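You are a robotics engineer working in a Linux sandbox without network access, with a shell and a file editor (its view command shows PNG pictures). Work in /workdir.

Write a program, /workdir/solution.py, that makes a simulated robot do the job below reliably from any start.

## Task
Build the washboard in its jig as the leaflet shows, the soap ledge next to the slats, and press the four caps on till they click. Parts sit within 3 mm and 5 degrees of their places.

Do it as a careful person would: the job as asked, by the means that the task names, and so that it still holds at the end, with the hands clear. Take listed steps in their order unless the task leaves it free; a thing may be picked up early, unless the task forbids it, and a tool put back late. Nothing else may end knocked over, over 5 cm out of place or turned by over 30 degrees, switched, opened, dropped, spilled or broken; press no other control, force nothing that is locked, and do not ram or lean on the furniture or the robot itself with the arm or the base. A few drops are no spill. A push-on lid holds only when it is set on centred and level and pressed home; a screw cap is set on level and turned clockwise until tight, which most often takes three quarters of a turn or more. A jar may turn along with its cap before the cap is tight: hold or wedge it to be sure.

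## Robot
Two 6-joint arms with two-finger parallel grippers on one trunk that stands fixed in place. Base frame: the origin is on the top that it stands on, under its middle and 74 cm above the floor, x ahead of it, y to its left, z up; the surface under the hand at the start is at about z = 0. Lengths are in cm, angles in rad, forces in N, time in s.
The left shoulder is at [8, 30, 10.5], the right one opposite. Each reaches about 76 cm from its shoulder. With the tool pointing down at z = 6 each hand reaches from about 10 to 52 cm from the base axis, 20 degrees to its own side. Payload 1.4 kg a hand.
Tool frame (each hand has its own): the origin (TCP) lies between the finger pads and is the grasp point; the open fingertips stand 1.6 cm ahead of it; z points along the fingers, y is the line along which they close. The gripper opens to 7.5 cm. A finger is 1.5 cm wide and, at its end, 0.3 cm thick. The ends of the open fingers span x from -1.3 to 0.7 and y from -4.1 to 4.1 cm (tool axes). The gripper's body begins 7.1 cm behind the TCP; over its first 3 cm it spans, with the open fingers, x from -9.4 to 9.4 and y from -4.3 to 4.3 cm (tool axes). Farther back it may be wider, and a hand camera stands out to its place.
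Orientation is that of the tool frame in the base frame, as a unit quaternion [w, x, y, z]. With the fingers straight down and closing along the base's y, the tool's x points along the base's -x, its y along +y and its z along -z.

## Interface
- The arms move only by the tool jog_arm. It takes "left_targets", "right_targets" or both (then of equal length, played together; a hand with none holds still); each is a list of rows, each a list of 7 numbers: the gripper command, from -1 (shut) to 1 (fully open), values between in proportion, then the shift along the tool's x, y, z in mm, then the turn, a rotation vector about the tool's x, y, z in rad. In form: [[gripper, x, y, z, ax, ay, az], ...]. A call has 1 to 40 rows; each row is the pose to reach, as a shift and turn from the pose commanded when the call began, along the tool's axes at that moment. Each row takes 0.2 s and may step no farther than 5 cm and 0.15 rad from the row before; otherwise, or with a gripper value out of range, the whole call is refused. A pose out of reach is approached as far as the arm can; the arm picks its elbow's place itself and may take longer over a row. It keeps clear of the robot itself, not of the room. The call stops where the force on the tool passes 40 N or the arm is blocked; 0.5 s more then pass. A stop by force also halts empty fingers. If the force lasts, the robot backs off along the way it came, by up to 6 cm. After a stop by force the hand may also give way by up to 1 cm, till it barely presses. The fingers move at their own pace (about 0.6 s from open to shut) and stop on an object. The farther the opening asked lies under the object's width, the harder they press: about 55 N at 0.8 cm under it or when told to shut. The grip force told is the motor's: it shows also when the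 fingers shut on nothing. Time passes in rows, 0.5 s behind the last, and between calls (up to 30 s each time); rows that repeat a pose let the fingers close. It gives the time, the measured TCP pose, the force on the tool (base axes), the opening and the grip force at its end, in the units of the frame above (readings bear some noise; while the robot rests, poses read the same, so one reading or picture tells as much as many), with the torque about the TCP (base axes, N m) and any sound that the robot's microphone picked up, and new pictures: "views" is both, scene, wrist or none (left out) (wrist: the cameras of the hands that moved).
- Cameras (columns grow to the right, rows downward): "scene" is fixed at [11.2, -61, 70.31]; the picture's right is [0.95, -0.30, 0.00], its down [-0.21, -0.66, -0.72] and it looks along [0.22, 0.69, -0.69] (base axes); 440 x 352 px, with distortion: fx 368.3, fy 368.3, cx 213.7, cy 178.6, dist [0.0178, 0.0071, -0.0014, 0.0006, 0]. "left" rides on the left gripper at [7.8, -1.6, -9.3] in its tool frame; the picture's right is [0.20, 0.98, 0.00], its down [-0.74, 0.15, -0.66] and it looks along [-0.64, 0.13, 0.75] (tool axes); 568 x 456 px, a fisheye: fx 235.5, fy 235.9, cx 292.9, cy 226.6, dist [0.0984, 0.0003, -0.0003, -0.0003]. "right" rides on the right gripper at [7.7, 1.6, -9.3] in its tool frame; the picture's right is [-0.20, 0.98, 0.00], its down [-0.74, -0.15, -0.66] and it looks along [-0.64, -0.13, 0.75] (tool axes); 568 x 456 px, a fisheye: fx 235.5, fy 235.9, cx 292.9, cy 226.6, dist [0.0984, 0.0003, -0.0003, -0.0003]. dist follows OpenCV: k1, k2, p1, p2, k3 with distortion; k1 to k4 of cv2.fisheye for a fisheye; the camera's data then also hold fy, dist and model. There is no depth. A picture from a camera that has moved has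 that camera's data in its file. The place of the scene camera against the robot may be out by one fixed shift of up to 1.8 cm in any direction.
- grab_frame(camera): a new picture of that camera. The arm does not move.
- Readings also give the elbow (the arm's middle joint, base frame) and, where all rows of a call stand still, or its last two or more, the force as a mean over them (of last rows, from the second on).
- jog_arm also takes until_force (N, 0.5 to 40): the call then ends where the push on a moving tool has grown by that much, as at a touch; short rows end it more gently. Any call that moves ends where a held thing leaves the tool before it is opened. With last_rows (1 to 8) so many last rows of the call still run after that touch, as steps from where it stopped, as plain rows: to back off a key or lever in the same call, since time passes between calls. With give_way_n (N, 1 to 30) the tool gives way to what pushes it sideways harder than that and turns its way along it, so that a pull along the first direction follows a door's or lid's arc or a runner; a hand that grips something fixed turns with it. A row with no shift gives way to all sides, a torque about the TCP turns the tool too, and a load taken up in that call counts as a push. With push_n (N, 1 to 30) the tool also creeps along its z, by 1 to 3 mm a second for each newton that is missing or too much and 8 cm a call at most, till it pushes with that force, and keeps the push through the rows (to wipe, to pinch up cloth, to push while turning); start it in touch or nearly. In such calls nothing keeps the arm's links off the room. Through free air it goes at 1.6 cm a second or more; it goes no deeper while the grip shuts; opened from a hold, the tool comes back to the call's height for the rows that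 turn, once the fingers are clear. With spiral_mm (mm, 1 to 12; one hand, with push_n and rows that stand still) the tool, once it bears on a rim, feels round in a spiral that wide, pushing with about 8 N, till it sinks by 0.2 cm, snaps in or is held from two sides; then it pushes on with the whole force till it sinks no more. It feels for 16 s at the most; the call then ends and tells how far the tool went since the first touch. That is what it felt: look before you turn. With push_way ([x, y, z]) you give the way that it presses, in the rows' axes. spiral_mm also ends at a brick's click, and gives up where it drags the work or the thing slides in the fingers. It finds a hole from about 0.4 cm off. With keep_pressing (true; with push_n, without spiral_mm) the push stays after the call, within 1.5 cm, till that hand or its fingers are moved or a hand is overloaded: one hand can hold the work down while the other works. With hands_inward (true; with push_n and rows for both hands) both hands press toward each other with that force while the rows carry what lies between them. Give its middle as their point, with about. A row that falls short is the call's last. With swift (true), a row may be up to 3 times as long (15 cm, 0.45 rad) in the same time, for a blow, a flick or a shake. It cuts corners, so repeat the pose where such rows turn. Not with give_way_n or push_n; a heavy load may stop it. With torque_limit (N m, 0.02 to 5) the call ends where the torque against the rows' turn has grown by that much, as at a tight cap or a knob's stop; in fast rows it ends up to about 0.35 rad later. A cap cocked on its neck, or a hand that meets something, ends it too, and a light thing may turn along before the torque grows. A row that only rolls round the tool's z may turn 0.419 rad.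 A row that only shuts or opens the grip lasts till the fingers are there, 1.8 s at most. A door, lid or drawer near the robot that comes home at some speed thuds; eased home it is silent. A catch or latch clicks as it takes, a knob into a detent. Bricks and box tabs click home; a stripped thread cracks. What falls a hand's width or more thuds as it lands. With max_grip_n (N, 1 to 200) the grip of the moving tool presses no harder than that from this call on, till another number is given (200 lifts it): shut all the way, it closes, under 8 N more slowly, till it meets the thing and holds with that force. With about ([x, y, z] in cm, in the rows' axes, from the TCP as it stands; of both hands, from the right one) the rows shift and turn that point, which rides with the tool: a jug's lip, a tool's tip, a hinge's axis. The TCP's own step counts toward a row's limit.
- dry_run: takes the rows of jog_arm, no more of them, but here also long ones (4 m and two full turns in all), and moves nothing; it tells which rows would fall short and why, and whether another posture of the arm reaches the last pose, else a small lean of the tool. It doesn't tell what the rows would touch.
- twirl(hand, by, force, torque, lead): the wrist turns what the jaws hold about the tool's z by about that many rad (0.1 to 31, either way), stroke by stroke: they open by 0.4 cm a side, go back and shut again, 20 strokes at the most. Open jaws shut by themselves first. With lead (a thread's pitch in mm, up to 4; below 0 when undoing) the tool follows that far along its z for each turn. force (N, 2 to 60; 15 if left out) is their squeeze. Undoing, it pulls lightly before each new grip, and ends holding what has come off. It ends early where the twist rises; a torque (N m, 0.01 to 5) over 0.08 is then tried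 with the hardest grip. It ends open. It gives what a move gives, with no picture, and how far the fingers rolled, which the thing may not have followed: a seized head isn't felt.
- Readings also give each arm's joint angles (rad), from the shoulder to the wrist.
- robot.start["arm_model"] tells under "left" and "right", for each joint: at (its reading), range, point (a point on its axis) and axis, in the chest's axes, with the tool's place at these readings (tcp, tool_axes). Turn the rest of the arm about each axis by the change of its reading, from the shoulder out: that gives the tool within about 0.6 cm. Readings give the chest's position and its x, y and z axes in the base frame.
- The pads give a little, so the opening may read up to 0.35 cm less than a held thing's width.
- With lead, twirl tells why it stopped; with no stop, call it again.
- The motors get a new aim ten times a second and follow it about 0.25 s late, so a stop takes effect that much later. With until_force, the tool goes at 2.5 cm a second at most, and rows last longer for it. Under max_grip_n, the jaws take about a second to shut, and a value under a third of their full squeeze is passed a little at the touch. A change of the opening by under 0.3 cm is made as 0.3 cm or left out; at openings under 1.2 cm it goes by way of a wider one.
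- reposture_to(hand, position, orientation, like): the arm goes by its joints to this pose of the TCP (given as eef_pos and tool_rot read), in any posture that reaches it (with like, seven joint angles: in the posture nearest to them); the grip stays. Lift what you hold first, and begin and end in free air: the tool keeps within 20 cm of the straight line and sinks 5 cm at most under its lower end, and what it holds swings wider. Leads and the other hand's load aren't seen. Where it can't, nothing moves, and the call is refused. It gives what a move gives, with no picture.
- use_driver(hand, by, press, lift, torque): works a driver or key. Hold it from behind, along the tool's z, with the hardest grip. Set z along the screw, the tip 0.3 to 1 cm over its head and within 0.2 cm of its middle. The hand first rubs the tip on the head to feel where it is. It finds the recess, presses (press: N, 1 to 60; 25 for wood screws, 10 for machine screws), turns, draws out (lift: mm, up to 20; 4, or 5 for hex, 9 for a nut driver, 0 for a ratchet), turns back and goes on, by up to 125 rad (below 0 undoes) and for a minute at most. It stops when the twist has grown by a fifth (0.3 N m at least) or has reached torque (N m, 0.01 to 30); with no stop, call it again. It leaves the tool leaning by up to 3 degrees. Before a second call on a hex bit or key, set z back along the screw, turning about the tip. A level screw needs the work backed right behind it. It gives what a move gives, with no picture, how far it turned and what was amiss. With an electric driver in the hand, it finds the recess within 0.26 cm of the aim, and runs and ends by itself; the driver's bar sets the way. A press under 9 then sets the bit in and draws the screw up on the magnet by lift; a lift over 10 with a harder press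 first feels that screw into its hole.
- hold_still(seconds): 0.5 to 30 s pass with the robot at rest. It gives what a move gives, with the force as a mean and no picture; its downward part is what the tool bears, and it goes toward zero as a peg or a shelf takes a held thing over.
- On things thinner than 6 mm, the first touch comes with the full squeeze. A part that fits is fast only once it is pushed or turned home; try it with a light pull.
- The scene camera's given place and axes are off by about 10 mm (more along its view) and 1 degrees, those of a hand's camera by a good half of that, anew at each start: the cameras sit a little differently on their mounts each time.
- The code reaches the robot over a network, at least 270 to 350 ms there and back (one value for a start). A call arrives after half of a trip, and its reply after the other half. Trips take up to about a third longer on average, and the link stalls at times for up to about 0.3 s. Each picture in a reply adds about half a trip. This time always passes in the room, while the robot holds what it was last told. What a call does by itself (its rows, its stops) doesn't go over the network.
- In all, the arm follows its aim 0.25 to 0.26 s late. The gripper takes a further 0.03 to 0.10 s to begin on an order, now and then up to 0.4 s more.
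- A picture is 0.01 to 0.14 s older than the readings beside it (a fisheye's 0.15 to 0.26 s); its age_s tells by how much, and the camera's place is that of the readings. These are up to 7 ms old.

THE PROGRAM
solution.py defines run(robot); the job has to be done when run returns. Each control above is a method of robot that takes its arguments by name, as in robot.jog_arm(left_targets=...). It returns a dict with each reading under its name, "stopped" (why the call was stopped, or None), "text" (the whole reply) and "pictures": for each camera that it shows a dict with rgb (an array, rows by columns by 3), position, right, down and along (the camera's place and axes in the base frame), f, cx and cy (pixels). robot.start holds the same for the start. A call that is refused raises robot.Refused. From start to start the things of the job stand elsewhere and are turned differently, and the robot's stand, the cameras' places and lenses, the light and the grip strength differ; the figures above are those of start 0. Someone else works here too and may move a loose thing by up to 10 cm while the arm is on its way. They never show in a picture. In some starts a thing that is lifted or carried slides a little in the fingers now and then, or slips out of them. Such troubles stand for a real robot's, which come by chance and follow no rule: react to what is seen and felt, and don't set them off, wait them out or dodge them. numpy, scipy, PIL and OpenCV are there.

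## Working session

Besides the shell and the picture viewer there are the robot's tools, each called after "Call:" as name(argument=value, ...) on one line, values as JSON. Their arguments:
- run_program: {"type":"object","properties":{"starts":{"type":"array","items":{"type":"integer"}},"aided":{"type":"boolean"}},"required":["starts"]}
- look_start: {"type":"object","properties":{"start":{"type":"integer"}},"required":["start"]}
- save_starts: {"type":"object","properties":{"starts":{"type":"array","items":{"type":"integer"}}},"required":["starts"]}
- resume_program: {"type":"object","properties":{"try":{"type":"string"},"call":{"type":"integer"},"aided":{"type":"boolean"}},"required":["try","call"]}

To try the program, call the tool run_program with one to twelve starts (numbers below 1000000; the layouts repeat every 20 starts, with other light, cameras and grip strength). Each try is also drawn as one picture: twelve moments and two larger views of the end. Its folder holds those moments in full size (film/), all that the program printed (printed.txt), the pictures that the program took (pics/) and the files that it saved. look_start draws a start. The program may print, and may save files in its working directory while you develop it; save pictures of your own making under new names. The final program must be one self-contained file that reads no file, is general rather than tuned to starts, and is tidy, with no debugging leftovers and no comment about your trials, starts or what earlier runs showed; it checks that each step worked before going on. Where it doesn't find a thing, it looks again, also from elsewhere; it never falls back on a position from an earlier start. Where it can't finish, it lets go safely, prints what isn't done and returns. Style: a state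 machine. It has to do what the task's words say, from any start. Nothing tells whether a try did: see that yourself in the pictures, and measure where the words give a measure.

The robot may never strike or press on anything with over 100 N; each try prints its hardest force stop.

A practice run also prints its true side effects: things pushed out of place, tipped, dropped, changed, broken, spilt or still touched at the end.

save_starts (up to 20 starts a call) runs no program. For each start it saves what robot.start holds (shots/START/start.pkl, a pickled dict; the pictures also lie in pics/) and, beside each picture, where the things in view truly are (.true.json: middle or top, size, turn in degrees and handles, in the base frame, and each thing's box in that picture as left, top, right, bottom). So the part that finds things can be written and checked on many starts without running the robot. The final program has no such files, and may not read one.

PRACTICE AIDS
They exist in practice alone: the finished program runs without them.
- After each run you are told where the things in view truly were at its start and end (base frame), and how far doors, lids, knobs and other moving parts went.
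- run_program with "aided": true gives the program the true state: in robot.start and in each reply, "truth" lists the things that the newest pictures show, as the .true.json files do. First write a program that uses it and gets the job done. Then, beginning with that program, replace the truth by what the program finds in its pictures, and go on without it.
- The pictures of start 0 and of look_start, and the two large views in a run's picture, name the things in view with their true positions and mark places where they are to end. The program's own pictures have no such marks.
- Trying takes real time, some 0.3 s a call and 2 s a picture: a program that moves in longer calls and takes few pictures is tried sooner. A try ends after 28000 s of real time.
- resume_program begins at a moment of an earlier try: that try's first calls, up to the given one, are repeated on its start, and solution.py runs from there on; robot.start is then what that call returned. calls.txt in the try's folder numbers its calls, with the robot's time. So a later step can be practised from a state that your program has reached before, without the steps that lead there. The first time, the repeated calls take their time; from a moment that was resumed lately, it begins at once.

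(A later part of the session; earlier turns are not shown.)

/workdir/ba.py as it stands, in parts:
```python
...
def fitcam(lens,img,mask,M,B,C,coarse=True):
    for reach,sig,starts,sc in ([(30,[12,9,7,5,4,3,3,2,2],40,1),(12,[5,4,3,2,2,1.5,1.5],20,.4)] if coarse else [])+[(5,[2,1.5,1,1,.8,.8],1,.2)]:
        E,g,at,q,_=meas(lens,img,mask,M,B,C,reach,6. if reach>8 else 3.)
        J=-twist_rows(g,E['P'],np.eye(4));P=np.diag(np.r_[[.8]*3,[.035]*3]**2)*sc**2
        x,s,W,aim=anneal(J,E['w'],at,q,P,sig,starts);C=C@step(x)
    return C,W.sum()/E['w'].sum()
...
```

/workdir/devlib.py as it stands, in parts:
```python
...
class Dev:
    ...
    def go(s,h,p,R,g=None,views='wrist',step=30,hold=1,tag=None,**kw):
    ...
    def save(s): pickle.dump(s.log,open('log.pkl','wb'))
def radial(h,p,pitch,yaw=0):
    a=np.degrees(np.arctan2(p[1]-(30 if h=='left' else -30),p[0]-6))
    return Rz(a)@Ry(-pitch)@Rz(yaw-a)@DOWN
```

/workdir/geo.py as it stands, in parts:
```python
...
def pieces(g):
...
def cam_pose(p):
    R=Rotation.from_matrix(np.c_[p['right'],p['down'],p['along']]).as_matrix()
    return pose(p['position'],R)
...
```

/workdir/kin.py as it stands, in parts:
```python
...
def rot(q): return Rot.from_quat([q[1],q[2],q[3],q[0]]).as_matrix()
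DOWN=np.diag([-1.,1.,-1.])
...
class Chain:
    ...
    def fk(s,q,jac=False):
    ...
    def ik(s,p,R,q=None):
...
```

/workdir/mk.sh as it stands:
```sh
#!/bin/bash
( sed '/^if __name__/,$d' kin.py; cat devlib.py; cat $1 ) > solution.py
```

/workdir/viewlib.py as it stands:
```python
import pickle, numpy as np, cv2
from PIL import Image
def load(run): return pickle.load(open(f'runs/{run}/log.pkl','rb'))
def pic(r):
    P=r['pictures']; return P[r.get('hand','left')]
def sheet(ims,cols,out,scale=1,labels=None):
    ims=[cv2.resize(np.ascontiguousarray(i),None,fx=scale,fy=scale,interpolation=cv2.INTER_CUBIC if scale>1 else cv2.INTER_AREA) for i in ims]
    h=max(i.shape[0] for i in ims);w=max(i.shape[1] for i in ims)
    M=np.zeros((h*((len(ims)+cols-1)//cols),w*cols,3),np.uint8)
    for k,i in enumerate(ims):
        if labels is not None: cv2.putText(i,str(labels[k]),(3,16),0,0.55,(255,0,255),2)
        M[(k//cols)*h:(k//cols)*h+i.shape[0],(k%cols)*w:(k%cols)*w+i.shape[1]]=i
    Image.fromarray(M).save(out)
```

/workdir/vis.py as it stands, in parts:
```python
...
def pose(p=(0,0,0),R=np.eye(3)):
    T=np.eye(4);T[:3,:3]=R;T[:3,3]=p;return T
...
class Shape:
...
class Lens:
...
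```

```bash
cd /workdir; cat > a3.py <<'E'
from ba import *
from kin import Chain,rot
np.set_printoptions(suppress=True,precision=2,linewidth=200)
g,B,cams,masks,B0=pickle.load(open('ba2.pkl','rb'));_,X=pickle.load(open('bag.pkl','rb'))
L=load('005_start1');s=L[0];C={h:Chain(s['arm_model'][h],np.array(s['chest position'])) for h in('left','right')}
def dq(r,h,cam):
    T=cam@inv(X[('a',h)]);c=C[h];qr=c.ik(np.array(r[h+'_eef_pos']),rot(r[h+'_tool_rot']))[0];qt=c.ik(T[:3,3],T[:3,:3],qr)[0]
    return qr,qt-qr,T[:3,3]-r[h+'_eef_pos']
prev={}
for i in list(range(15,29))+list(range(30,42)):
    h=L[i]['hand'];qr,d,dp=dq(L[i],h,cams[i]);print(i,h[0],qr,(d*1000).round().astype(int),dp,np.sign(qr-prev.get(h,qr)).astype(int));prev[h]=qr
L=load('006_start1');M={k:Shape(v) for k,v in pieces(g).items()}
for i,r in enumerate(L):
    if str(r.get('tag')).startswith('back') and r.get('pictures'):
        h=r['hand'];p=pic(r);cam,f=fitcam(Lens(p),p['rgb'].astype(np.float32),masks[h],M,B,cam_pose(p))
        qr,d,dp=dq(r,h,cam);print(i,h[0],r['tag'],(d*1000).round(1),dp,round(f,2))
E
python3 a3.py
```

```text
15 l [0.44 0.34 1.44 1.28 1.57 0.43] [  2  26 -33  38  24  -3] [ 0.04  0.36 -0.03] [0 0 0 0 0 0]
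16 l [ 0.6   0.27  1.54  1.25  1.58 -0.96] [ -3  22 -26  36  22  -5] [0.1  0.51 0.05] [ 1 -1  1 -1  1 -1]
17 l [ 0.75  0.13  1.86  1.16  1.57 -0.82] [ -7  22 -21  30  26 -10] [0.31 0.6  0.08] [ 1 -1  1 -1 -1  1]
18 l [ 0.6   0.35  1.59  1.2   1.58 -0.97] [  0  24 -31  36  22  -6] [0.16 0.36 0.1 ] [-1  1 -1  1  1 -1]
19 l [ 0.48  0.54  1.31  1.11  1.59 -1.09] [  2  24 -35  43  18  -3] [-0.08  0.3  -0.03] [-1  1 -1 -1  1 -1]
20 l [ 0.49  0.32  1.7   0.7   1.62 -1.09] [ -4  19 -21  35  15  -7] [-0.04  0.52 -0.29] [ 1 -1  1 -1  1  1]
21 l [ 0.63 -0.07  2.17  0.53  1.64 -0.96] [ -8  19 -12  26  14 -11] [ 0.06  0.62 -0.35] [ 1 -1  1 -1  1  1]
22 l [ 0.84 -0.4   2.39  0.63  1.66 -0.75] [-17  17  -4  19  12 -21] [ 0.24  0.75 -0.33] [ 1 -1  1  1  1  1]
23 l [0.49 0.12 1.88 1.14 1.58 0.48] [  0  23 -25  29  26  -5] [0.15 0.42 0.04] [-1  1 -1  1 -1  1]
24 l [0.39 0.39 1.54 1.21 1.58 0.39] [  2  25 -34  31  24  -2] [0.22 0.29 0.04] [-1  1 -1  1  1 -1]
25 l [0.3  0.6  1.2  1.16 1.57 0.3 ] [  4  28 -44  46  25   0] [-0.07  0.25 -0.04] [-1  1 -1 -1 -1 -1]
26 l [0.12 0.2  1.79 1.16 1.57 1.34] [  5  23 -28  33  22  -1] [-0.06  0.21 -0.04] [-1 -1  1 -1  1  1]
27 l [ 0.07 -0.11  2.11  1.15  1.57  1.3 ] [  6  23 -21  27  22   2] [-0.1   0.23 -0.02] [-1 -1  1 -1  1 -1]
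28 l [0.04 0.48 1.4  1.17 1.56 1.27] [  7  26 -38  43  21   3] [-0.12  0.07 -0.1 ] [-1  1 -1  1 -1 -1]
30 r [-0.49  0.18  1.65  1.31  1.57 -0.49] [ 13  32 -36  42  -9  43] [0.2  0.68 0.1 ] [0 0 0 0 0 0]
31 r [-0.15  0.29  1.51  1.34  1.56 -0.15] [  7  45 -60  58   4  37] [0.12 0.31 0.23] [ 1  1 -1  1 -1  1]
32 r [-0.   -0.08  2.09  1.14  1.56 -0.  ] [  2  44 -39  40   3  33] [0.06 0.13 0.18] [ 1 -1  1 -1  1  1]
33 r [ 0.    0.28  1.68  1.17  1.56 -0.  ] [  0  42 -54  54   4  31] [0.09 0.09 0.17] [ 1  1 -1  1  1  1]
34 r [0.   0.59 1.22 1.15 1.57 0.  ] [  0  53 -85  82   5  28] [-0.09  0.02  0.01] [-1  1 -1 -1  1  1]
35 r [-0.    0.13  1.91  0.58  1.57  0.  ] [  3  40 -42  55   6  26] [-0.17  0.12 -0.49] [-1 -1  1 -1  1 -1]
36 r [-0.03  0.45  1.5   1.01  1.59 -1.43] [ -2  45 -64  71 -10  31] [-0.24  0.09 -0.28] [-1  1 -1  1  1 -1]
37 r [-0.05  0.25  1.77  1.12  1.57 -1.44] [  4  42 -52  57  -5  28] [-0.11  0.24 -0.  ] [-1 -1  1  1 -1 -1]
38 r [-0.07 -0.14  2.17  1.11  1.57 -1.46] [  8  43 -34  37  -4  32] [-0.11  0.27 -0.04] [-1 -1  1 -1 -1 -1]
39 r [-0.39  0.02  2.03  1.1   1.57  1.  ] [ 19  41 -42  49   1  44] [0.23 0.51 0.12] [-1  1 -1 -1 -1  1]
40 r [-0.07  0.23  1.79  1.12  1.57  1.32] [ -2  45 -56  60   2  28] [ 0.15 -0.07  0.03] [ 1  1 -1  1 -1  1]
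41 r [-0.06  0.45  1.49  1.02  1.55  1.33] [ -3  49 -71  77   2  27] [ 0.02 -0.14 -0.15] [ 1  1 -1 -1 -1  1]
85 l back0 [ -1.1  27.2 -33.2  44.9  26.2 -10.7] [ 0.12  0.58 -0.47] 0.63
87 l back0 [ -1.8  25.4 -31.8  44.3  27.9  -7.5] [ 0.14  0.63 -0.43] 0.62
89 l back1 [ -0.4  26.8 -30.8  42.7  27.6  -7.9] [ 0.1   0.58 -0.51] 0.62
91 l back1 [ -2.8  24.5 -29.9  42.2  26.7 -10.1] [ 0.17  0.65 -0.44] 0.62
93 l back2 [ -2.4  26.1 -32.5  44.6  27.4  -9.1] [ 0.16  0.64 -0.44] 0.62
95 l back2 [ -1.4  24.3 -29.9  42.3  25.9 -10. ] [ 0.11  0.6  -0.43] 0.63
97 l back3 [ -3.   24.8 -33.8  50.5  24.4  -8.4] [ 0.07  0.69 -0.37] 0.63
99 l back3 [  0.   26.  -32.7  44.4  27.7  -7.3] [ 0.1   0.55 -0.43] 0.63
101 l back4 [ -1.7  26.  -32.9  45.   27.8  -9.8] [ 0.14  0.63 -0.43] 0.62
103 l back4 [ -3.7  26.5 -34.   44.5  21.1  -9.2] [ 0.16  0.58 -0.4 ] 0.63
105 l back5 [ -2.1  26.5 -34.   46.2  27.5  -9.2] [ 0.15  0.64 -0.43] 0.62
107 l back5 [ -1.4  26.5 -32.9  45.1  26.8  -8.5] [ 0.12  0.6  -0.45] 0.62
111 r back0 [-15.   39.  -43.   57.5   7.2   6.5] [ 0.12 -0.71 -0.08] 0.59
113 r back0 [-21.5  38.3 -42.1  55.9   7.1   6.2] [ 0.25 -0.88 -0.08] 0.6
115 r back1 [-21.5  39.3 -43.   54.7   7.3   5.3] [ 0.3  -0.85 -0.1 ] 0.6
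117 r back1 [-19.8  37.4 -42.4  56.7   6.8   7.3] [ 0.2  -0.83 -0.05] 0.6
119 r back2 [-19.7  39.4 -43.9  57.1   7.    5. ] [ 0.23 -0.81 -0.07] 0.59
121 r back2 [-18.3  38.8 -43.5  55.4   7.2   6.7] [ 0.23 -0.76 -0.07] 0.6
123 r back3 [-21.3  36.7 -38.1  55.    6.5   4. ] [ 0.2  -0.92 -0.12] 0.59
125 r back3 [-23.4  40.1 -45.7  55.7   5.7   4.4] [ 0.36 -0.85 -0.08] 0.59
127 r back4 [-21.2  40.7 -44.9  58.1   6.8   4.8] [ 0.26 -0.86 -0.1 ] 0.6
129 r back4 [-19.6  38.2 -42.6  56.6   6.3   6.1] [ 0.21 -0.82 -0.07] 0.59
131 r back5 [-17.9  38.  -41.8  54.8   6.3   7.8] [ 0.18 -0.75 -0.09] 0.59
133 r back5 [-17.3  39.  -43.   57.3   6.1   5.3] [ 0.16 -0.76 -0.09] 0.59
```

```bash
cd /workdir; cat > a4.py <<'E'
from ba import *
from kin import Chain,rot
np.set_printoptions(suppress=True,precision=2,linewidth=200)
g,B,cams,masks,B0=pickle.load(open('ba2.pkl','rb'));_,X=pickle.load(open('bag.pkl','rb'))
L=load('005_start1');s=L[0];C={h:Chain(s['arm_model'][h],np.array(s['chest position'])) for h in('left','right')}
for h,I in(('left',range(6,30)),('right',range(30,49))):
  D=[]
  for i in I:
    r=L[i];c=C[h];T=cams[i]@inv(X[('a',h)]);p=np.array(r[h+'_eef_pos']);R=rot(r[h+'_tool_rot']);q=c.ik(p,R)[0]
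    e=np.r_[T[:3,3]-p,Rotation.from_matrix(T[:3,:3]@R.T).as_rotvec()];_,_,J,P=c.fk(q,True)
    D.append((e,J,R,p,P,q))
    if h=='left' and i%2==0 or h=='right': print(i,p,e[:3],'world',np.degrees(e[3:]),'tool',np.degrees(R.T@e[3:]))
  def feats(name,J,R,p,P,q):
    if name=='joint': return J
    if name=='jointrot': return np.vstack([np.zeros((3,6)),J[3:]])
    if name=='tool': return np.block([[R,np.zeros((3,3))],[np.zeros((3,3)),R]])
    if name=='world': return np.eye(6)
    if name=='base': return np.array([np.r_[np.cross(a,p-P[0]),a] for a in np.eye(3)]+[np.r_[a,0,0,0] for a in np.eye(3)]).T
    if name=='sag': return np.array([J[:,j]*np.cross(J[3:,j],m-P[j])[2] for j,m in((1,(P[2]+2*P[3]+p)/4),(2,(2*P[3]+p)/3),(3,(p+P[3])/2),(4,p))]).T
    if name=='links': return np.array([np.r_[P[2]-P[1],0,0,0],np.r_[P[3]-P[2],0,0,0]]).T
    if name=='gain': return J*q
  for names in(['joint'],['joint','sag'],['tool','world'],['joint','tool'],['joint','tool','sag'],['joint','tool','base'],['joint','tool','base','sag'],['joint','tool','base','sag','links'],['joint','jointrot','tool','base','sag'],['joint','tool','base','sag','gain']):
    w=np.r_[1,1,1,20,20,20][:,None]
    A=np.vstack([np.hstack([feats(n,*d[1:]) for n in names])*w for d in D]);b=np.concatenate([d[0]*w[:,0] for d in D])
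    x=np.linalg.lstsq(A,b,rcond=1e-5)[0];res=(b-A@x).reshape(-1,6)
    print(h,names,res[:,:3].std(0),np.degrees(res[:,3:].std(0)/20), (x*1000).round().astype(int) if len(names)<3 or names==['joint','tool','sag'] else '')
E
python3 a4.py
```

```text
6 [35.86 -5.07 13.66] [ 0.08  0.57 -0.68] world [2.81 0.36 0.1 ] tool [-2.7   0.5   0.68]
8 [29.94 -0.04  5.83] [ 0.26  0.6  -0.32] world [ 2.63  0.1  -0.26] tool [-2.59  0.15  0.51]
10 [ 29.79 -13.84   7.1 ] [ 0.32  0.35 -0.46] world [3.7  0.81 0.64] tool [-2.94  2.47 -0.13]
12 [45.    0.13  7.59] [ 0.1   0.59 -0.32] world [2.46 0.77 0.  ] tool [-0.53  2.48  0.48]
14 [36.    1.99 11.71] [-0.27  0.5  -0.17] world [ 2.78 -0.58 -0.08] tool [-0.53  2.75  0.49]
16 [35.96 14.05 11.91] [0.1  0.51 0.05] world [ 2.07  0.81 -0.03] tool [0.8  2.07 0.15]
18 [35.89 14.01  8.1 ] [0.16 0.36 0.1 ] world [ 2.01  0.71 -0.31] tool [0.71 2.01 0.33]
20 [46.09 13.99  7.74] [-0.04  0.52 -0.29] world [1.75 1.24 0.2 ] tool [1.23 1.74 0.3 ]
22 [26.23 13.91  8.09] [ 0.24  0.75 -0.33] world [2.2  0.42 0.24] tool [0.47 2.14 0.52]
24 [35.99 15.98  7.99] [0.22 0.29 0.04] world [ 1.78  0.63 -0.21] tool [-1.78  0.63  0.23]
26 [36.07 22.1   7.93] [-0.06  0.21 -0.04] world [ 1.43  1.43 -0.39] tool [-1.84 -0.85  0.39]
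28 [45.98 24.06  8.24] [-0.12  0.07 -0.1 ] world [ 1.29  1.67 -0.14] tool [-2.   -0.63  0.23]
left ['joint'] [0.14 0.21 0.15] [0.41 0.35 0.13] [  0  22 -25  35  23  -5]
left ['joint', 'sag'] [0.12 0.21 0.09] [0.42 0.29 0.13] [  0  30 -67  35  23  -5   0  -2  -1   0]
left ['tool', 'world'] [0.19 0.17 0.18] [0.61 0.51 0.17] [ 105   66 -667   -5    3   26  221  291 -810   30   16   24]
left ['joint', 'tool'] [0.13 0.2  0.15] [0.4  0.37 0.13] [  -2   24  -20   29   22    7   -6   -5 -184   -1    0   14]
left ['joint', 'tool', 'sag'] [0.12 0.21 0.08] [0.37 0.3  0.13] [ -1  22 -75  40  22   1 131  -2 291  -3   8   8   0  -2  -2  -2]
left ['joint', 'tool', 'base'] [0.1  0.11 0.05] [0.25 0.33 0.14] 
left ['joint', 'tool', 'base', 'sag'] [0.1  0.1  0.05] [0.18 0.29 0.13] 
left ['joint', 'tool', 'base', 'sag', 'links'] [0.09 0.1  0.05] [0.18 0.29 0.14] 
left ['joint', 'jointrot', 'tool', 'base', 'sag'] [0.1  0.1  0.06] [0.17 0.29 0.14] 
left ['joint', 'tool', 'base', 'sag', 'gain'] [0.09 0.1  0.06] [0.17 0.29 0.13] 
30 [ 29.96 -45.01  11.93] [0.2  0.68 0.1 ] world [ 1.44  1.68 -1.74] tool [-1.44  1.67  1.74]
31 [ 36.11 -34.97  12.05] [0.12 0.31 0.23] world [ 0.09  2.47 -1.68] tool [-0.08  2.46  1.7 ]
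32 [ 26.   -29.9    7.95] [0.06 0.13 0.18] world [-0.23  2.57 -1.82] tool [0.2  2.56 1.85]
33 [ 35.99 -29.89   8.11] [0.09 0.09 0.17] world [-0.23  2.44 -1.75] tool [0.24 2.43 1.76]
34 [ 47.88 -29.92   8.14] [-0.09  0.02  0.01] world [-0.03  2.89 -1.67] tool [0.33 2.88 1.64]
35 [ 44.02 -30.04   7.87] [-0.17  0.12 -0.49] world [ 0.41  3.02 -1.34] tool [0.31 3.02 1.37]
36 [ 47.96 -35.81   7.04] [-0.24  0.09 -0.28] world [ 0.89  2.91 -1.79] tool [-3.   -0.05  1.85]
37 [ 38.24 -35.98   6.87] [-0.11  0.24 -0.  ] world [ 0.38  2.67 -1.41] tool [-2.7   0.09  1.4 ]
38 [ 28.02 -35.98   7.03] [-0.11  0.27 -0.04] world [ 0.33  2.59 -1.38] tool [-2.61  0.13  1.37]
39 [ 30.12 -35.95   6.99] [0.23 0.51 0.12] world [ 0.92  2.59 -1.45] tool [2.38 1.38 1.45]
40 [ 38.08 -28.05   7.04] [ 0.15 -0.07  0.03] world [ 0.06  2.82 -1.69] tool [2.77 0.54 1.69]
41 [ 47.86 -28.09   7.13] [ 0.02 -0.14 -0.15] world [ 0.3   3.15 -1.73] tool [3.1  0.55 1.77]
42 [ 46.04 -41.71   5.21] [0.02 0.55 0.09] world [ 0.94  2.53 -1.49] tool [-0.8   2.57  1.51]
43 [ 46.94 -48.72   3.78] [-0.14  0.82 -0.11] world [ 0.87  1.86 -2.57] tool [-0.27  2.13  2.48]
44 [ 34.13 -42.18   4.79] [0.14 0.47 0.19] world [ 1.03  2.3  -1.7 ] tool [-1.05  2.3   1.69]
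45 [ 29.95 -42.01  11.75] [0.23 0.64 0.09] world [ 1.23  2.04 -1.47] tool [-1.24  2.04  1.45]
46 [31.81 -8.17 10.  ] [ 0.21 -0.87 -0.25] world [-2.19  2.43 -1.54] tool [2.39 2.26 1.49]
47 [32.06 -7.89  9.93] [ 0.2  -1.07 -0.34] world [-2.42  2.22 -1.62] tool [-2.02  2.64  1.53]
48 [41.83 -8.   10.1 ] [-0.11 -0.73 -0.55] world [-1.67  2.52 -1.17] tool [-2.31  2.    1.06]
right ['joint'] [0.13 0.43 0.23] [0.38 0.29 0.27] [  1  36 -43  52   0  29]
right ['joint', 'sag'] [0.11 0.43 0.1 ] [0.31 0.35 0.27] [  1  64 -90  54   1  29   1  -2  -2  -1]
right ['tool', 'world'] [0.2  0.38 0.18] [1.   0.45 0.29] [  125   193 -1677    -3     4   -22   302    22 -1690     2    41   -50]
right ['joint', 'tool'] [0.11 0.42 0.22] [0.35 0.27 0.27] [  -2   35  -36   47   -2   40 -139   12 -150    3   -1  -14]
right ['joint', 'tool', 'sag'] [0.13 0.42 0.09] [0.28 0.34 0.27] [  -2   58 -100   64   -2   40   30   12  314    4    5  -14    1   -2   -2   -2]
right ['joint', 'tool', 'base'] [0.05 0.08 0.03] [0.18 0.2  0.28] 
right ['joint', 'tool', 'base', 'sag'] [0.05 0.08 0.03] [0.19 0.16 0.28] 
right ['joint', 'tool', 'base', 'sag', 'links'] [0.04 0.07 0.03] [0.19 0.16 0.28] 
right ['joint', 'jointrot', 'tool', 'base', 'sag'] [0.04 0.07 0.04] [0.18 0.16 0.28] 
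right ['joint', 'tool', 'base', 'sag', 'gain'] [0.04 0.07 0.03] [0.19 0.17 0.27] 
```

```bash
cd /workdir
cat > e3.py <<'E'
def run(robot):
    np.set_printoptions(suppress=True,linewidth=200)
    D=Dev(robot);h='right';c=D.C[h]
    rng=np.random.default_rng(0)
    def play(Q,**kw):
        p0,R0=D.cmd[h];rows=[]
        for q in Q:
            p,R=c.fk(q);rows.append([D.g[h]]+[float(v) for v in np.r_[R0.T@(p-p0)*10,Rot.from_matrix(R0.T@R).as_rotvec()]])
        D.r=robot.jog_arm(**{h+'_targets':rows},**kw);D.cmd[h]=(p,R);D.log.append(dict(D.r,cmd=dict(D.cmd),hand=h))
        return D.r
    def qm(): return c.ik(*D.pose(h))[0]
    p0=np.array([38,-7,8.]);R0=radial(h,p0,5,85)
    D.go(h,[34,-30,11],DOWN,views='none');D.go(h,p0,R0,g=-1,views='none');q0=c.ik(p0,R0)[0]
    A=np.array([5,11,11,9,8,10])*1e-3
    for name,amp,n,rep in(('none',0,0,1),('a1 n8',1,8,1),('a1.5 n8',1.5,8,1),('a2 n12',2,12,1),('a1.5 n8 r2',1.5,8,2),('a1.2 n16',1.2,16,1)):
        E=[];P=[]
        for k in range(8):
            q=q0+rng.normal(0,0.012,6)
            Q=[q]+[q+A*amp*(-1)**i*(1-0.7*i/n) for i in range(n) for _ in range(rep)]+[q,q]
            play(Q,views='none');E.append(qm()-q);P.append(D.pose(h)[0]-D.cmd[h][0])
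        E=np.array(E)*1e3;P=np.array(P)*10
        print(name,'mean',E.mean(0).round(1),'sd',E.std(0).round(1),'mm mean',P.mean(0).round(2),'sd',P.std(0).round(2))
    # drift at rest
    for k in range(6):
        D.r=robot.hold_still(seconds=0.5 if k<3 else 3);print('rest',(qm()-q).round(4)*1e3,D.r[h+'_eef_pos'],D.r[h+'_contact_force'],D.r[h+'_wrist_torque'])
    # press on the plate
    for z in (4.5,4,3.5,3,2.5,2,1.5,1,0,-1,0,1,2,3,4):
        D.go(h,[38,-7,z],R0,views='none',hold=4)
        q=c.ik(*D.cmd[h])[0];m=qm();J=c.fk(m,True)[2];J[:3]/=100
        print('   dq',((m-q)*1e3).round(),'tau',(J.T@np.r_[D.r[h+'_contact_force'],D.r[h+'_wrist_torque']]).round(2))
    # force stop: where does the command end up?
    D.go(h,[38,-7,6],R0,views='none')
    D.go(h,[38,-7,0],R0,views='none',until_force=12,step=3)
    print(D.r['text'])
    print(D.pose(h)[0]);D.cmd[h]=D.pose(h)
    D.go(h,[38,-7,7],R0,views='none',hold=3)
    D.go(h,[38,-7,4],R0,views='none',hold=3)
    D.go(h,[38,-7,4],R0,views='none',hold=12,push_n=15)
    print(D.r['text'])
    D.cmd[h]=D.pose(h)
    D.go(h,[38,-7,7],R0,views='none',hold=3)
    D.save()
    print('\n'*200)
E
./mk.sh e3.py
```

```text
(no output)
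```

Call:
run_program(starts=[1])

```text
start 1: the program ran to its end; ended at 231 s after 77 calls; force stops 0; side effects: none; picture: runs/007_start1/film.png
truly, at the start (base frame, cm): notched stile middle [36.2, 20.9, 3.3], turned -93.0 degrees; cover strip middle [36.5, 26.0, 2.1], turned -93.0 degrees; notched stile middle [35.6, 10.5, 3.3], turned -93.0 degrees; cover strip middle [35.9, 15.7, 2.1], turned -93.0 degrees; ribbed slat middle [25.5, -28.9, 2.4], turned -93.0 degrees; ribbed slat middle [29.9, -29.1, 2.4], turned -93.0 degrees; ribbed slat middle [34.3, -29.4, 2.4], turned -93.0 degrees; ribbed slat middle [38.7, -29.6, 2.4], turned -93.0 degrees; ribbed slat middle [43.1, -29.8, 2.4], turned -93.0 degrees; name board middle [49.4, -30.2, 2.4], turned -93.0 degrees; stud cap middle [26.5, -41.8, 1.6], turned 87.0 degrees; stud cap middle [31.5, -42.0, 1.6], turned 87.0 degrees; stud cap middle [35.5, -41.2, 1.6], turned -38.0 degrees; stud cap middle [44.3, -49.6, 0.9], turned 143.0 degrees; stile board middle [36.1, 18.3, 0.8], turned -93.0 degrees; teal t-shirt middle [32.2, -69.9, 3.5], its own corners (two of the hem, then the upper outer ends) [[34.7, -75.9, 0.1], [29.9, -70.8, 0.1], [33.3, -59.3, 0.1], [36.1, -67.5, 0.1]], the middle of its top edge [34.3, -68.3, 7.7], 17% lying open
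truly, at the end (base frame, cm): notched stile middle [36.2, 20.9, 3.3], turned -93.0 degrees; cover strip middle [36.5, 26.0, 2.1], turned -93.0 degrees; notched stile middle [35.6, 10.5, 3.3], turned -93.0 degrees; cover strip middle [35.9, 15.7, 2.1], turned -93.0 degrees; ribbed slat middle [25.5, -28.9, 2.4], turned -93.0 degrees; ribbed slat middle [29.9, -29.1, 2.4], turned -93.0 degrees; ribbed slat middle [34.3, -29.4, 2.4], turned -93.0 degrees; ribbed slat middle [38.7, -29.6, 2.4], turned -93.0 degrees; ribbed slat middle [43.1, -29.8, 2.4], turned -93.0 degrees; name board middle [49.4, -30.2, 2.4], turned -93.0 degrees; stud cap middle [26.5, -41.8, 1.6], turned 87.0 degrees; stud cap middle [31.5, -42.0, 1.6], turned 87.0 degrees; stud cap middle [35.5, -41.2, 1.6], turned -38.0 degrees; stud cap middle [44.3, -49.6, 0.9], turned 143.0 degrees; washboard jig middle [38.5, -7.0, 1.3], turned -90.0 degrees; stile board middle [36.1, 18.3, 0.8], turned -93.0 degrees
ool changed by as much as was asked; the commanded pose now lies on the row's line, as far along as the tool got"]
t: 221.8
left_eef_pos: [39.76, 29.65, 10.92]
left_tool_rot: [-0.01, -0.001, 1.0, -0.002]
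left_contact_force: [-0.5, -0.8, 0.0]
left_wrist_torque: [0.02, -0.02, -0.03]
left_width: 7.49
left_gripper_force: 0.2
left_joint angles: [0.007, 0.449, 0.0, 1.34, 1.374, 1.567, 0.009]
left_elbow: [19.4, 29.93, 34.31]
right_eef_pos: [37.96, -7.05, 3.92]
right_tool_rot: [0.046, -0.675, 0.736, -0.009]
right_contact_force: [5.0, 3.9, 0.4]
right_wrist_torque: [-0.08, 0.09, 0.02]
right_width: 0.0
right_gripper_force: 41.5
right_joint angles: [0.707, 0.532, 0.0, 1.484, 1.031, 1.585, -0.778]
right_elbow: [17.69, -20.01, 33.21]
right joints allow a turn about the tool's z of: [2.967, -1.222]
chest position: [0.0, -0.01, 10.52]
chest axes: [[1.0, 0.0, 0.0], [0.0, 1.0, 0.0], [0.0, 0.0, 1.0]]
stopped in row 13 (right hand): the force on the tool changed by as much as was asked; the commanded pose now lies on the row's line, as far along as the tool got
[37.96 -7.05  3.92]
68 right [38. -7.  7.] err [ 0.06  0.05 -0.27] [-0.2  0.2  0.1] F [-1.2, -2.0, -0.2] w 0.0  
69 right [38. -7.  4.] err [0.13 0.08 0.01] [ 0.1  0.1 -0. ] F [1.4, 0.7, 0.7] w 0.0  
70 right [38. -7.  4.] err [ 0.15  0.17 -0.44] [ 0.2 -0.5  0. ] F [1.0, 4.2, 14.6] w 0.0  
t: 228.8
left_eef_pos: [39.76, 29.65, 10.92]
left_tool_rot: [-0.01, -0.001, 1.0, -0.002]
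left_contact_force: [0.1, 0.2, 1.1]
left_mean force: [-0.12, -0.07, 0.07]
left_wrist_torque: [0.02, -0.01, -0.02]
left_width: 7.49
left_gripper_force: 0.0
left_joint angles: [0.007, 0.449, 0.0, 1.34, 1.374, 1.567, 0.009]
left_elbow: [19.4, 29.93, 34.31]
right_eef_pos: [38.15, -6.83, 3.56]
right_tool_rot: [0.048, -0.675, 0.736, -0.007]
right_contact_force: [1.0, 4.2, 14.6]
right_mean force: [1.83, 2.81, 12.89]
right_wrist_torque: [-0.22, 0.3, 0.0]
right_width: 0.0
right_gripper_force: 40.9
right_joint angles: [0.707, 0.543, 0.0, 1.482, 1.021, 1.581, -0.778]
right_elbow: [17.9, -19.8, 33.1]
right joints allow a turn about the tool's z of: [2.967, -1.222]
chest position: [0.0, -0.01, 10.52]
chest axes: [[1.0, 0.0, 0.0002], [0.0, 1.0, 0.0], [-0.0002, 0.0, 1.0]]
71 right [38. -7.  7.] err [ 0.19  0.12 -3.07] [-0.5  0.7 -0. ] F [-2.8, -1.4, -0.5] w 0.0
```

```bash
cd /workdir; R=$(ls -d runs/* | tail -1); grep -v -E '^$|^left_|^chest|elbow' $R/printed.txt | cut -c1-250
```

```text
1 right [ 34. -30.  11.] err [-0.06 -0.17  0.07] [ 0.2 -0.3 -0.1] F [-0.2, -0.7, -1.0] w 7.49  
2 right [38. -7.  8.] err [-0.09  0.04  0.06] [-0.  -0.3 -0.6] F [-7.8, -6.3, -3.8] w 0.0  
none mean [ 1.1  0.1  1.5  0.5 -0.2  1.4] sd [2.6 5.9 5.1 4.9 2.2 2.6] mm mean [-0.7   0.07 -0.44] sd [0.93 1.08 2.13]
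a1 n8 mean [ 1.3 -1.3  4.6 -2.5  0.7 -0.3] sd [1.1 2.5 3.9 2.6 1.8 1.5] mm mean [-0.62 -0.04 -0.63] sd [0.67 0.34 0.52]
a1.5 n8 mean [ 0.4 -2.8  5.  -3.  -0.7 -1.1] sd [0.7 3.2 3.7 3.4 1.8 2.1] mm mean [-0.47 -0.08 -0.2 ] sd [0.27 0.47 0.83]
a2 n12 mean [-0.8 -3.6  4.3 -3.6 -0.4 -2.7] sd [1.5 4.3 6.1 3.5 2.1 2. ] mm mean [ 0.12 -0.3   0.26] sd [0.7  0.6  0.81]
a1.5 n8 r2 mean [-0.1 -2.   2.9 -2.5 -0.6 -2.7] sd [2.1 1.4 3.4 3.3 2.2 1.7] mm mean [ 0.01 -0.01  0.  ] sd [0.76 0.57 0.86]
a1.2 n16 mean [-0.1 -3.2  3.8 -2.3 -1.1 -1.7] sd [1.1 1.7 2.1 2.1 1.6 1.2] mm mean [-0.25 -0.11  0.24] sd [0.41 0.51 0.77]
rest [-1.5 -3.  -2.   4.2 -0.2 -2.2] [38.64, -6.45, 9.24] [0.4, 0.9, 0.8] [0.02, -0.01, 0.04]
rest [-1.5 -3.  -2.   4.2 -0.2 -2.2] [38.64, -6.45, 9.24] [0.8, 1.7, 1.0] [-0.02, 0.01, 0.0]
rest [-1.7 -3.3 -1.6  4.1 -0.2 -2.4] [38.64, -6.46, 9.24] [1.3, 1.0, 0.9] [-0.01, 0.0, 0.01]
rest [-1.6 -3.6 -0.7  3.5 -0.2 -2.2] [38.63, -6.46, 9.23] [0.9, 1.8, 0.8] [-0.01, -0.01, 0.05]
rest [-1.6 -3.6 -0.7  3.5 -0.2 -2.2] [38.63, -6.46, 9.23] [1.1, -0.2, -0.5] [0.0, -0.01, 0.0]
rest [-1.4 -3.9  0.2  2.9 -0.2 -2.1] [38.62, -6.46, 9.22] [0.7, 0.0, 1.3] [0.02, -0.01, 0.02]
51 right [38.  -7.   4.5] err [-0.11  0.01  0.2 ] [ 0.6 -0.1  0.1] F [-1.2, -1.1, -0.1] w 0.0  
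   dq [ -1. -12.   9.  -4.  -7.  -1.] tau [-0.07  0.16  0.52  0.42 -0.01  0.05]
52 right [38. -7.  4.] err [-0.02  0.04  0.27] [ 0.5 -0.2  0.1] F [-0.9, -0.6, 0.1] w 0.0  
   dq [ -1. -11.   5.  -3.  -5.  -1.] tau [ 0.05  0.08  0.34  0.31 -0.02  0.01]
53 right [38.  -7.   3.5] err [-0.05  0.04  0.24] [ 0.5 -0.2  0.1] F [-0.4, -0.4, 0.5] w 0.0  
   dq [ -0. -12.   7.  -5.  -5.  -1.] tau [-0.04 -0.15  0.05  0.14 -0.    0.02]
54 right [38. -7.  3.] err [-0.06  0.06  0.72] [ 0.6 -0.3  0.1] F [1.8, 2.2, 3.3] w 0.0  
   dq [  0. -18.  -3.   9.  -5.  -0.] tau [ 0.27 -1.26 -1.46 -0.5  -0.07 -0.05]
55 right [38.  -7.   2.5] err [-0.04  0.05  1.19] [ 0.6 -0.3  0.1] F [4.0, 3.8, 6.2] w 0.0  
   dq [ -0. -22. -16.  26.  -5.  -1.] tau [ 0.29 -2.46 -2.88 -1.06  0.1  -0.18]
56 right [38. -7.  2.] err [-0.03 -0.01  1.66] [ 0.4 -0.5  0. ] F [4.2, 5.0, 10.1] w 0.0  
   dq [  1. -28. -25.  41.   1.  -0.] tau [ 0.63 -3.93 -4.04 -1.2   0.11 -0.2 ]
57 right [38.  -7.   1.5] err [-0.03 -0.04  2.14] [ 0.7 -0.9  0.1] F [2.9, 2.5, 11.0] w 0.0  
   dq [  0. -41. -24.  46.   1.  -1.] tau [ 0.14 -4.09 -3.51 -0.59  0.31 -0.17]
58 right [38. -7.  1.] err [-0.03 -0.04  2.6 ] [ 0.7 -1.1  0. ] F [1.3, 0.8, 11.4] w 0.0  
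   dq [  1. -50. -28.  55.   3.  -0.] tau [-0.   -4.07 -2.92 -0.04  0.34 -0.13]
59 right [38. -7.  0.] err [-0.07  0.    3.55] [ 0.4 -1.8  0.1] F [0.3, 3.0, 16.3] w 0.0  
   dq [  7. -66. -41.  80.  15.   4.] tau [ 0.91 -5.86 -4.23 -0.1   0.22 -0.1 ]
60 right [38. -7. -1.] err [-0.07  0.    4.48] [ 0.7 -2.3  0.1] F [-3.0, 1.2, 19.0] w 0.0  
   dq [  8. -89. -45.  96.  17.   5.] tau [ 1.02 -6.57 -3.79  0.78  0.16  0.09]
61 right [38. -7.  0.] err [-0.07 -0.02  3.53] [ 0.7 -2.3  0.1] F [-4.3, -0.7, 15.6] w 0.0  
   dq [  8. -76. -26.  64.  17.   4.] tau [ 0.75 -5.33 -2.47  1.13  0.18  0.13]
62 right [38. -7.  1.] err [-0.09 -0.04  2.58] [ 0.7 -2.3  0.1] F [-6.2, -3.5, 8.5] w 0.0  
   dq [  8. -65.  -3.  31.  17.   4.] tau [ 0.25 -2.61  0.09  1.76  0.17  0.27]
63 right [38. -7.  2.] err [-0.06 -0.05  1.65] [ 0.3 -1.8  0.1] F [-5.6, -3.3, 5.0] w 0.0  
   dq [  7. -45.   4.  13.  17.   4.] tau [ 0.24 -1.44  0.68  1.54  0.09  0.19]
64 right [38. -7.  3.] err [-0.02 -0.02  0.71] [ 0.3 -1.2  0. ] F [-4.5, -3.9, 1.6] w 0.0  
   dq [  4. -26.  12.  -6.   9.   2.] tau [-0.23 -0.26  1.31  1.38  0.14  0.19]
65 right [38. -7.  4.] err [ 0.03 -0.01  0.33] [ 0.4 -0.9  0. ] F [-3.7, -2.5, -0.7] w 0.0  
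   dq [  1. -17.  13. -11.   5.   0.] tau [ 0.05  0.5   1.42  1.03 -0.03  0.15]
66 right [38. -7.  6.] err [ 0.06 -0.05 -0.13] [ 0.  -0.5 -0. ] F [-1.3, -0.5, -1.0] w 0.0  
67 right [38. -7.  0.] err [-0.04 -0.05  3.92] [-0.1 -0.5  0. ] F [5.0, 3.9, 0.4] w 0.0 stopped in row 13 (right hand): the force on the tool changed by as much as was asked; the commanded pose now lies on the row's line, as far along as the tool got
t: 221.8
right_eef_pos: [37.96, -7.05, 3.92]
right_tool_rot: [0.046, -0.675, 0.736, -0.009]
right_contact_force: [5.0, 3.9, 0.4]
right_wrist_torque: [-0.08, 0.09, 0.02]
right_width: 0.0
right_gripper_force: 41.5
right_joint angles: [0.707, 0.532, 0.0, 1.484, 1.031, 1.585, -0.778]
right joints allow a turn about the tool's z of: [2.967, -1.222]
stopped in row 13 (right hand): the force on the tool changed by as much as was asked; the commanded pose now lies on the row's line, as far along as the tool got
[37.96 -7.05  3.92]
68 right [38. -7.  7.] err [ 0.06  0.05 -0.27] [-0.2  0.2  0.1] F [-1.2, -2.0, -0.2] w 0.0  
69 right [38. -7.  4.] err [0.13 0.08 0.01] [ 0.1  0.1 -0. ] F [1.4, 0.7, 0.7] w 0.0  
70 right [38. -7.  4.] err [ 0.15  0.17 -0.44] [ 0.2 -0.5  0. ] F [1.0, 4.2, 14.6] w 0.0  
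t: 228.8
right_eef_pos: [38.15, -6.83, 3.56]
right_tool_rot: [0.048, -0.675, 0.736, -0.007]
right_contact_force: [1.0, 4.2, 14.6]
right_mean force: [1.83, 2.81, 12.89]
right_wrist_torque: [-0.22, 0.3, 0.0]
right_width: 0.0
right_gripper_force: 40.9
right_joint angles: [0.707, 0.543, 0.0, 1.482, 1.021, 1.581, -0.778]
right joints allow a turn about the tool's z of: [2.967, -1.222]
71 right [38. -7.  7.] err [ 0.19  0.12 -3.07] [-0.5  0.7 -0. ] F [-2.8, -1.4, -0.5] w 0.0  
```

```bash
cd /workdir && ls && wc -l *.py
```

```text
a1.py
a2.py
a3.py
a4.py
ba.py
ba0.pkl
ba1.pkl
ba2.pkl
ba2.py
ba3.py
ba3_1.5.pkl
ba3_2.0.pkl
ba4.py
bag.pkl
bag.py
devlib.py
e1.py
e2.py
e3.py
geo.py
kin.py
mk.sh
mont.py
pics
runs
shots
solution.py
start0
t1.py
v
viewlib.py
vis.py
z1.py
   12 a1.py
   17 a2.py
   16 a3.py
   26 a4.py
   34 ba.py
   57 ba2.py
    9 ba3.py
   10 ba4.py
   67 bag.py
   31 devlib.py
   16 e1.py
   29 e2.py
   43 e3.py
   47 geo.py
   50 kin.py
   12 mont.py
  109 solution.py
   16 t1.py
   13 viewlib.py
  171 vis.py
   13 z1.py
  798 total
```

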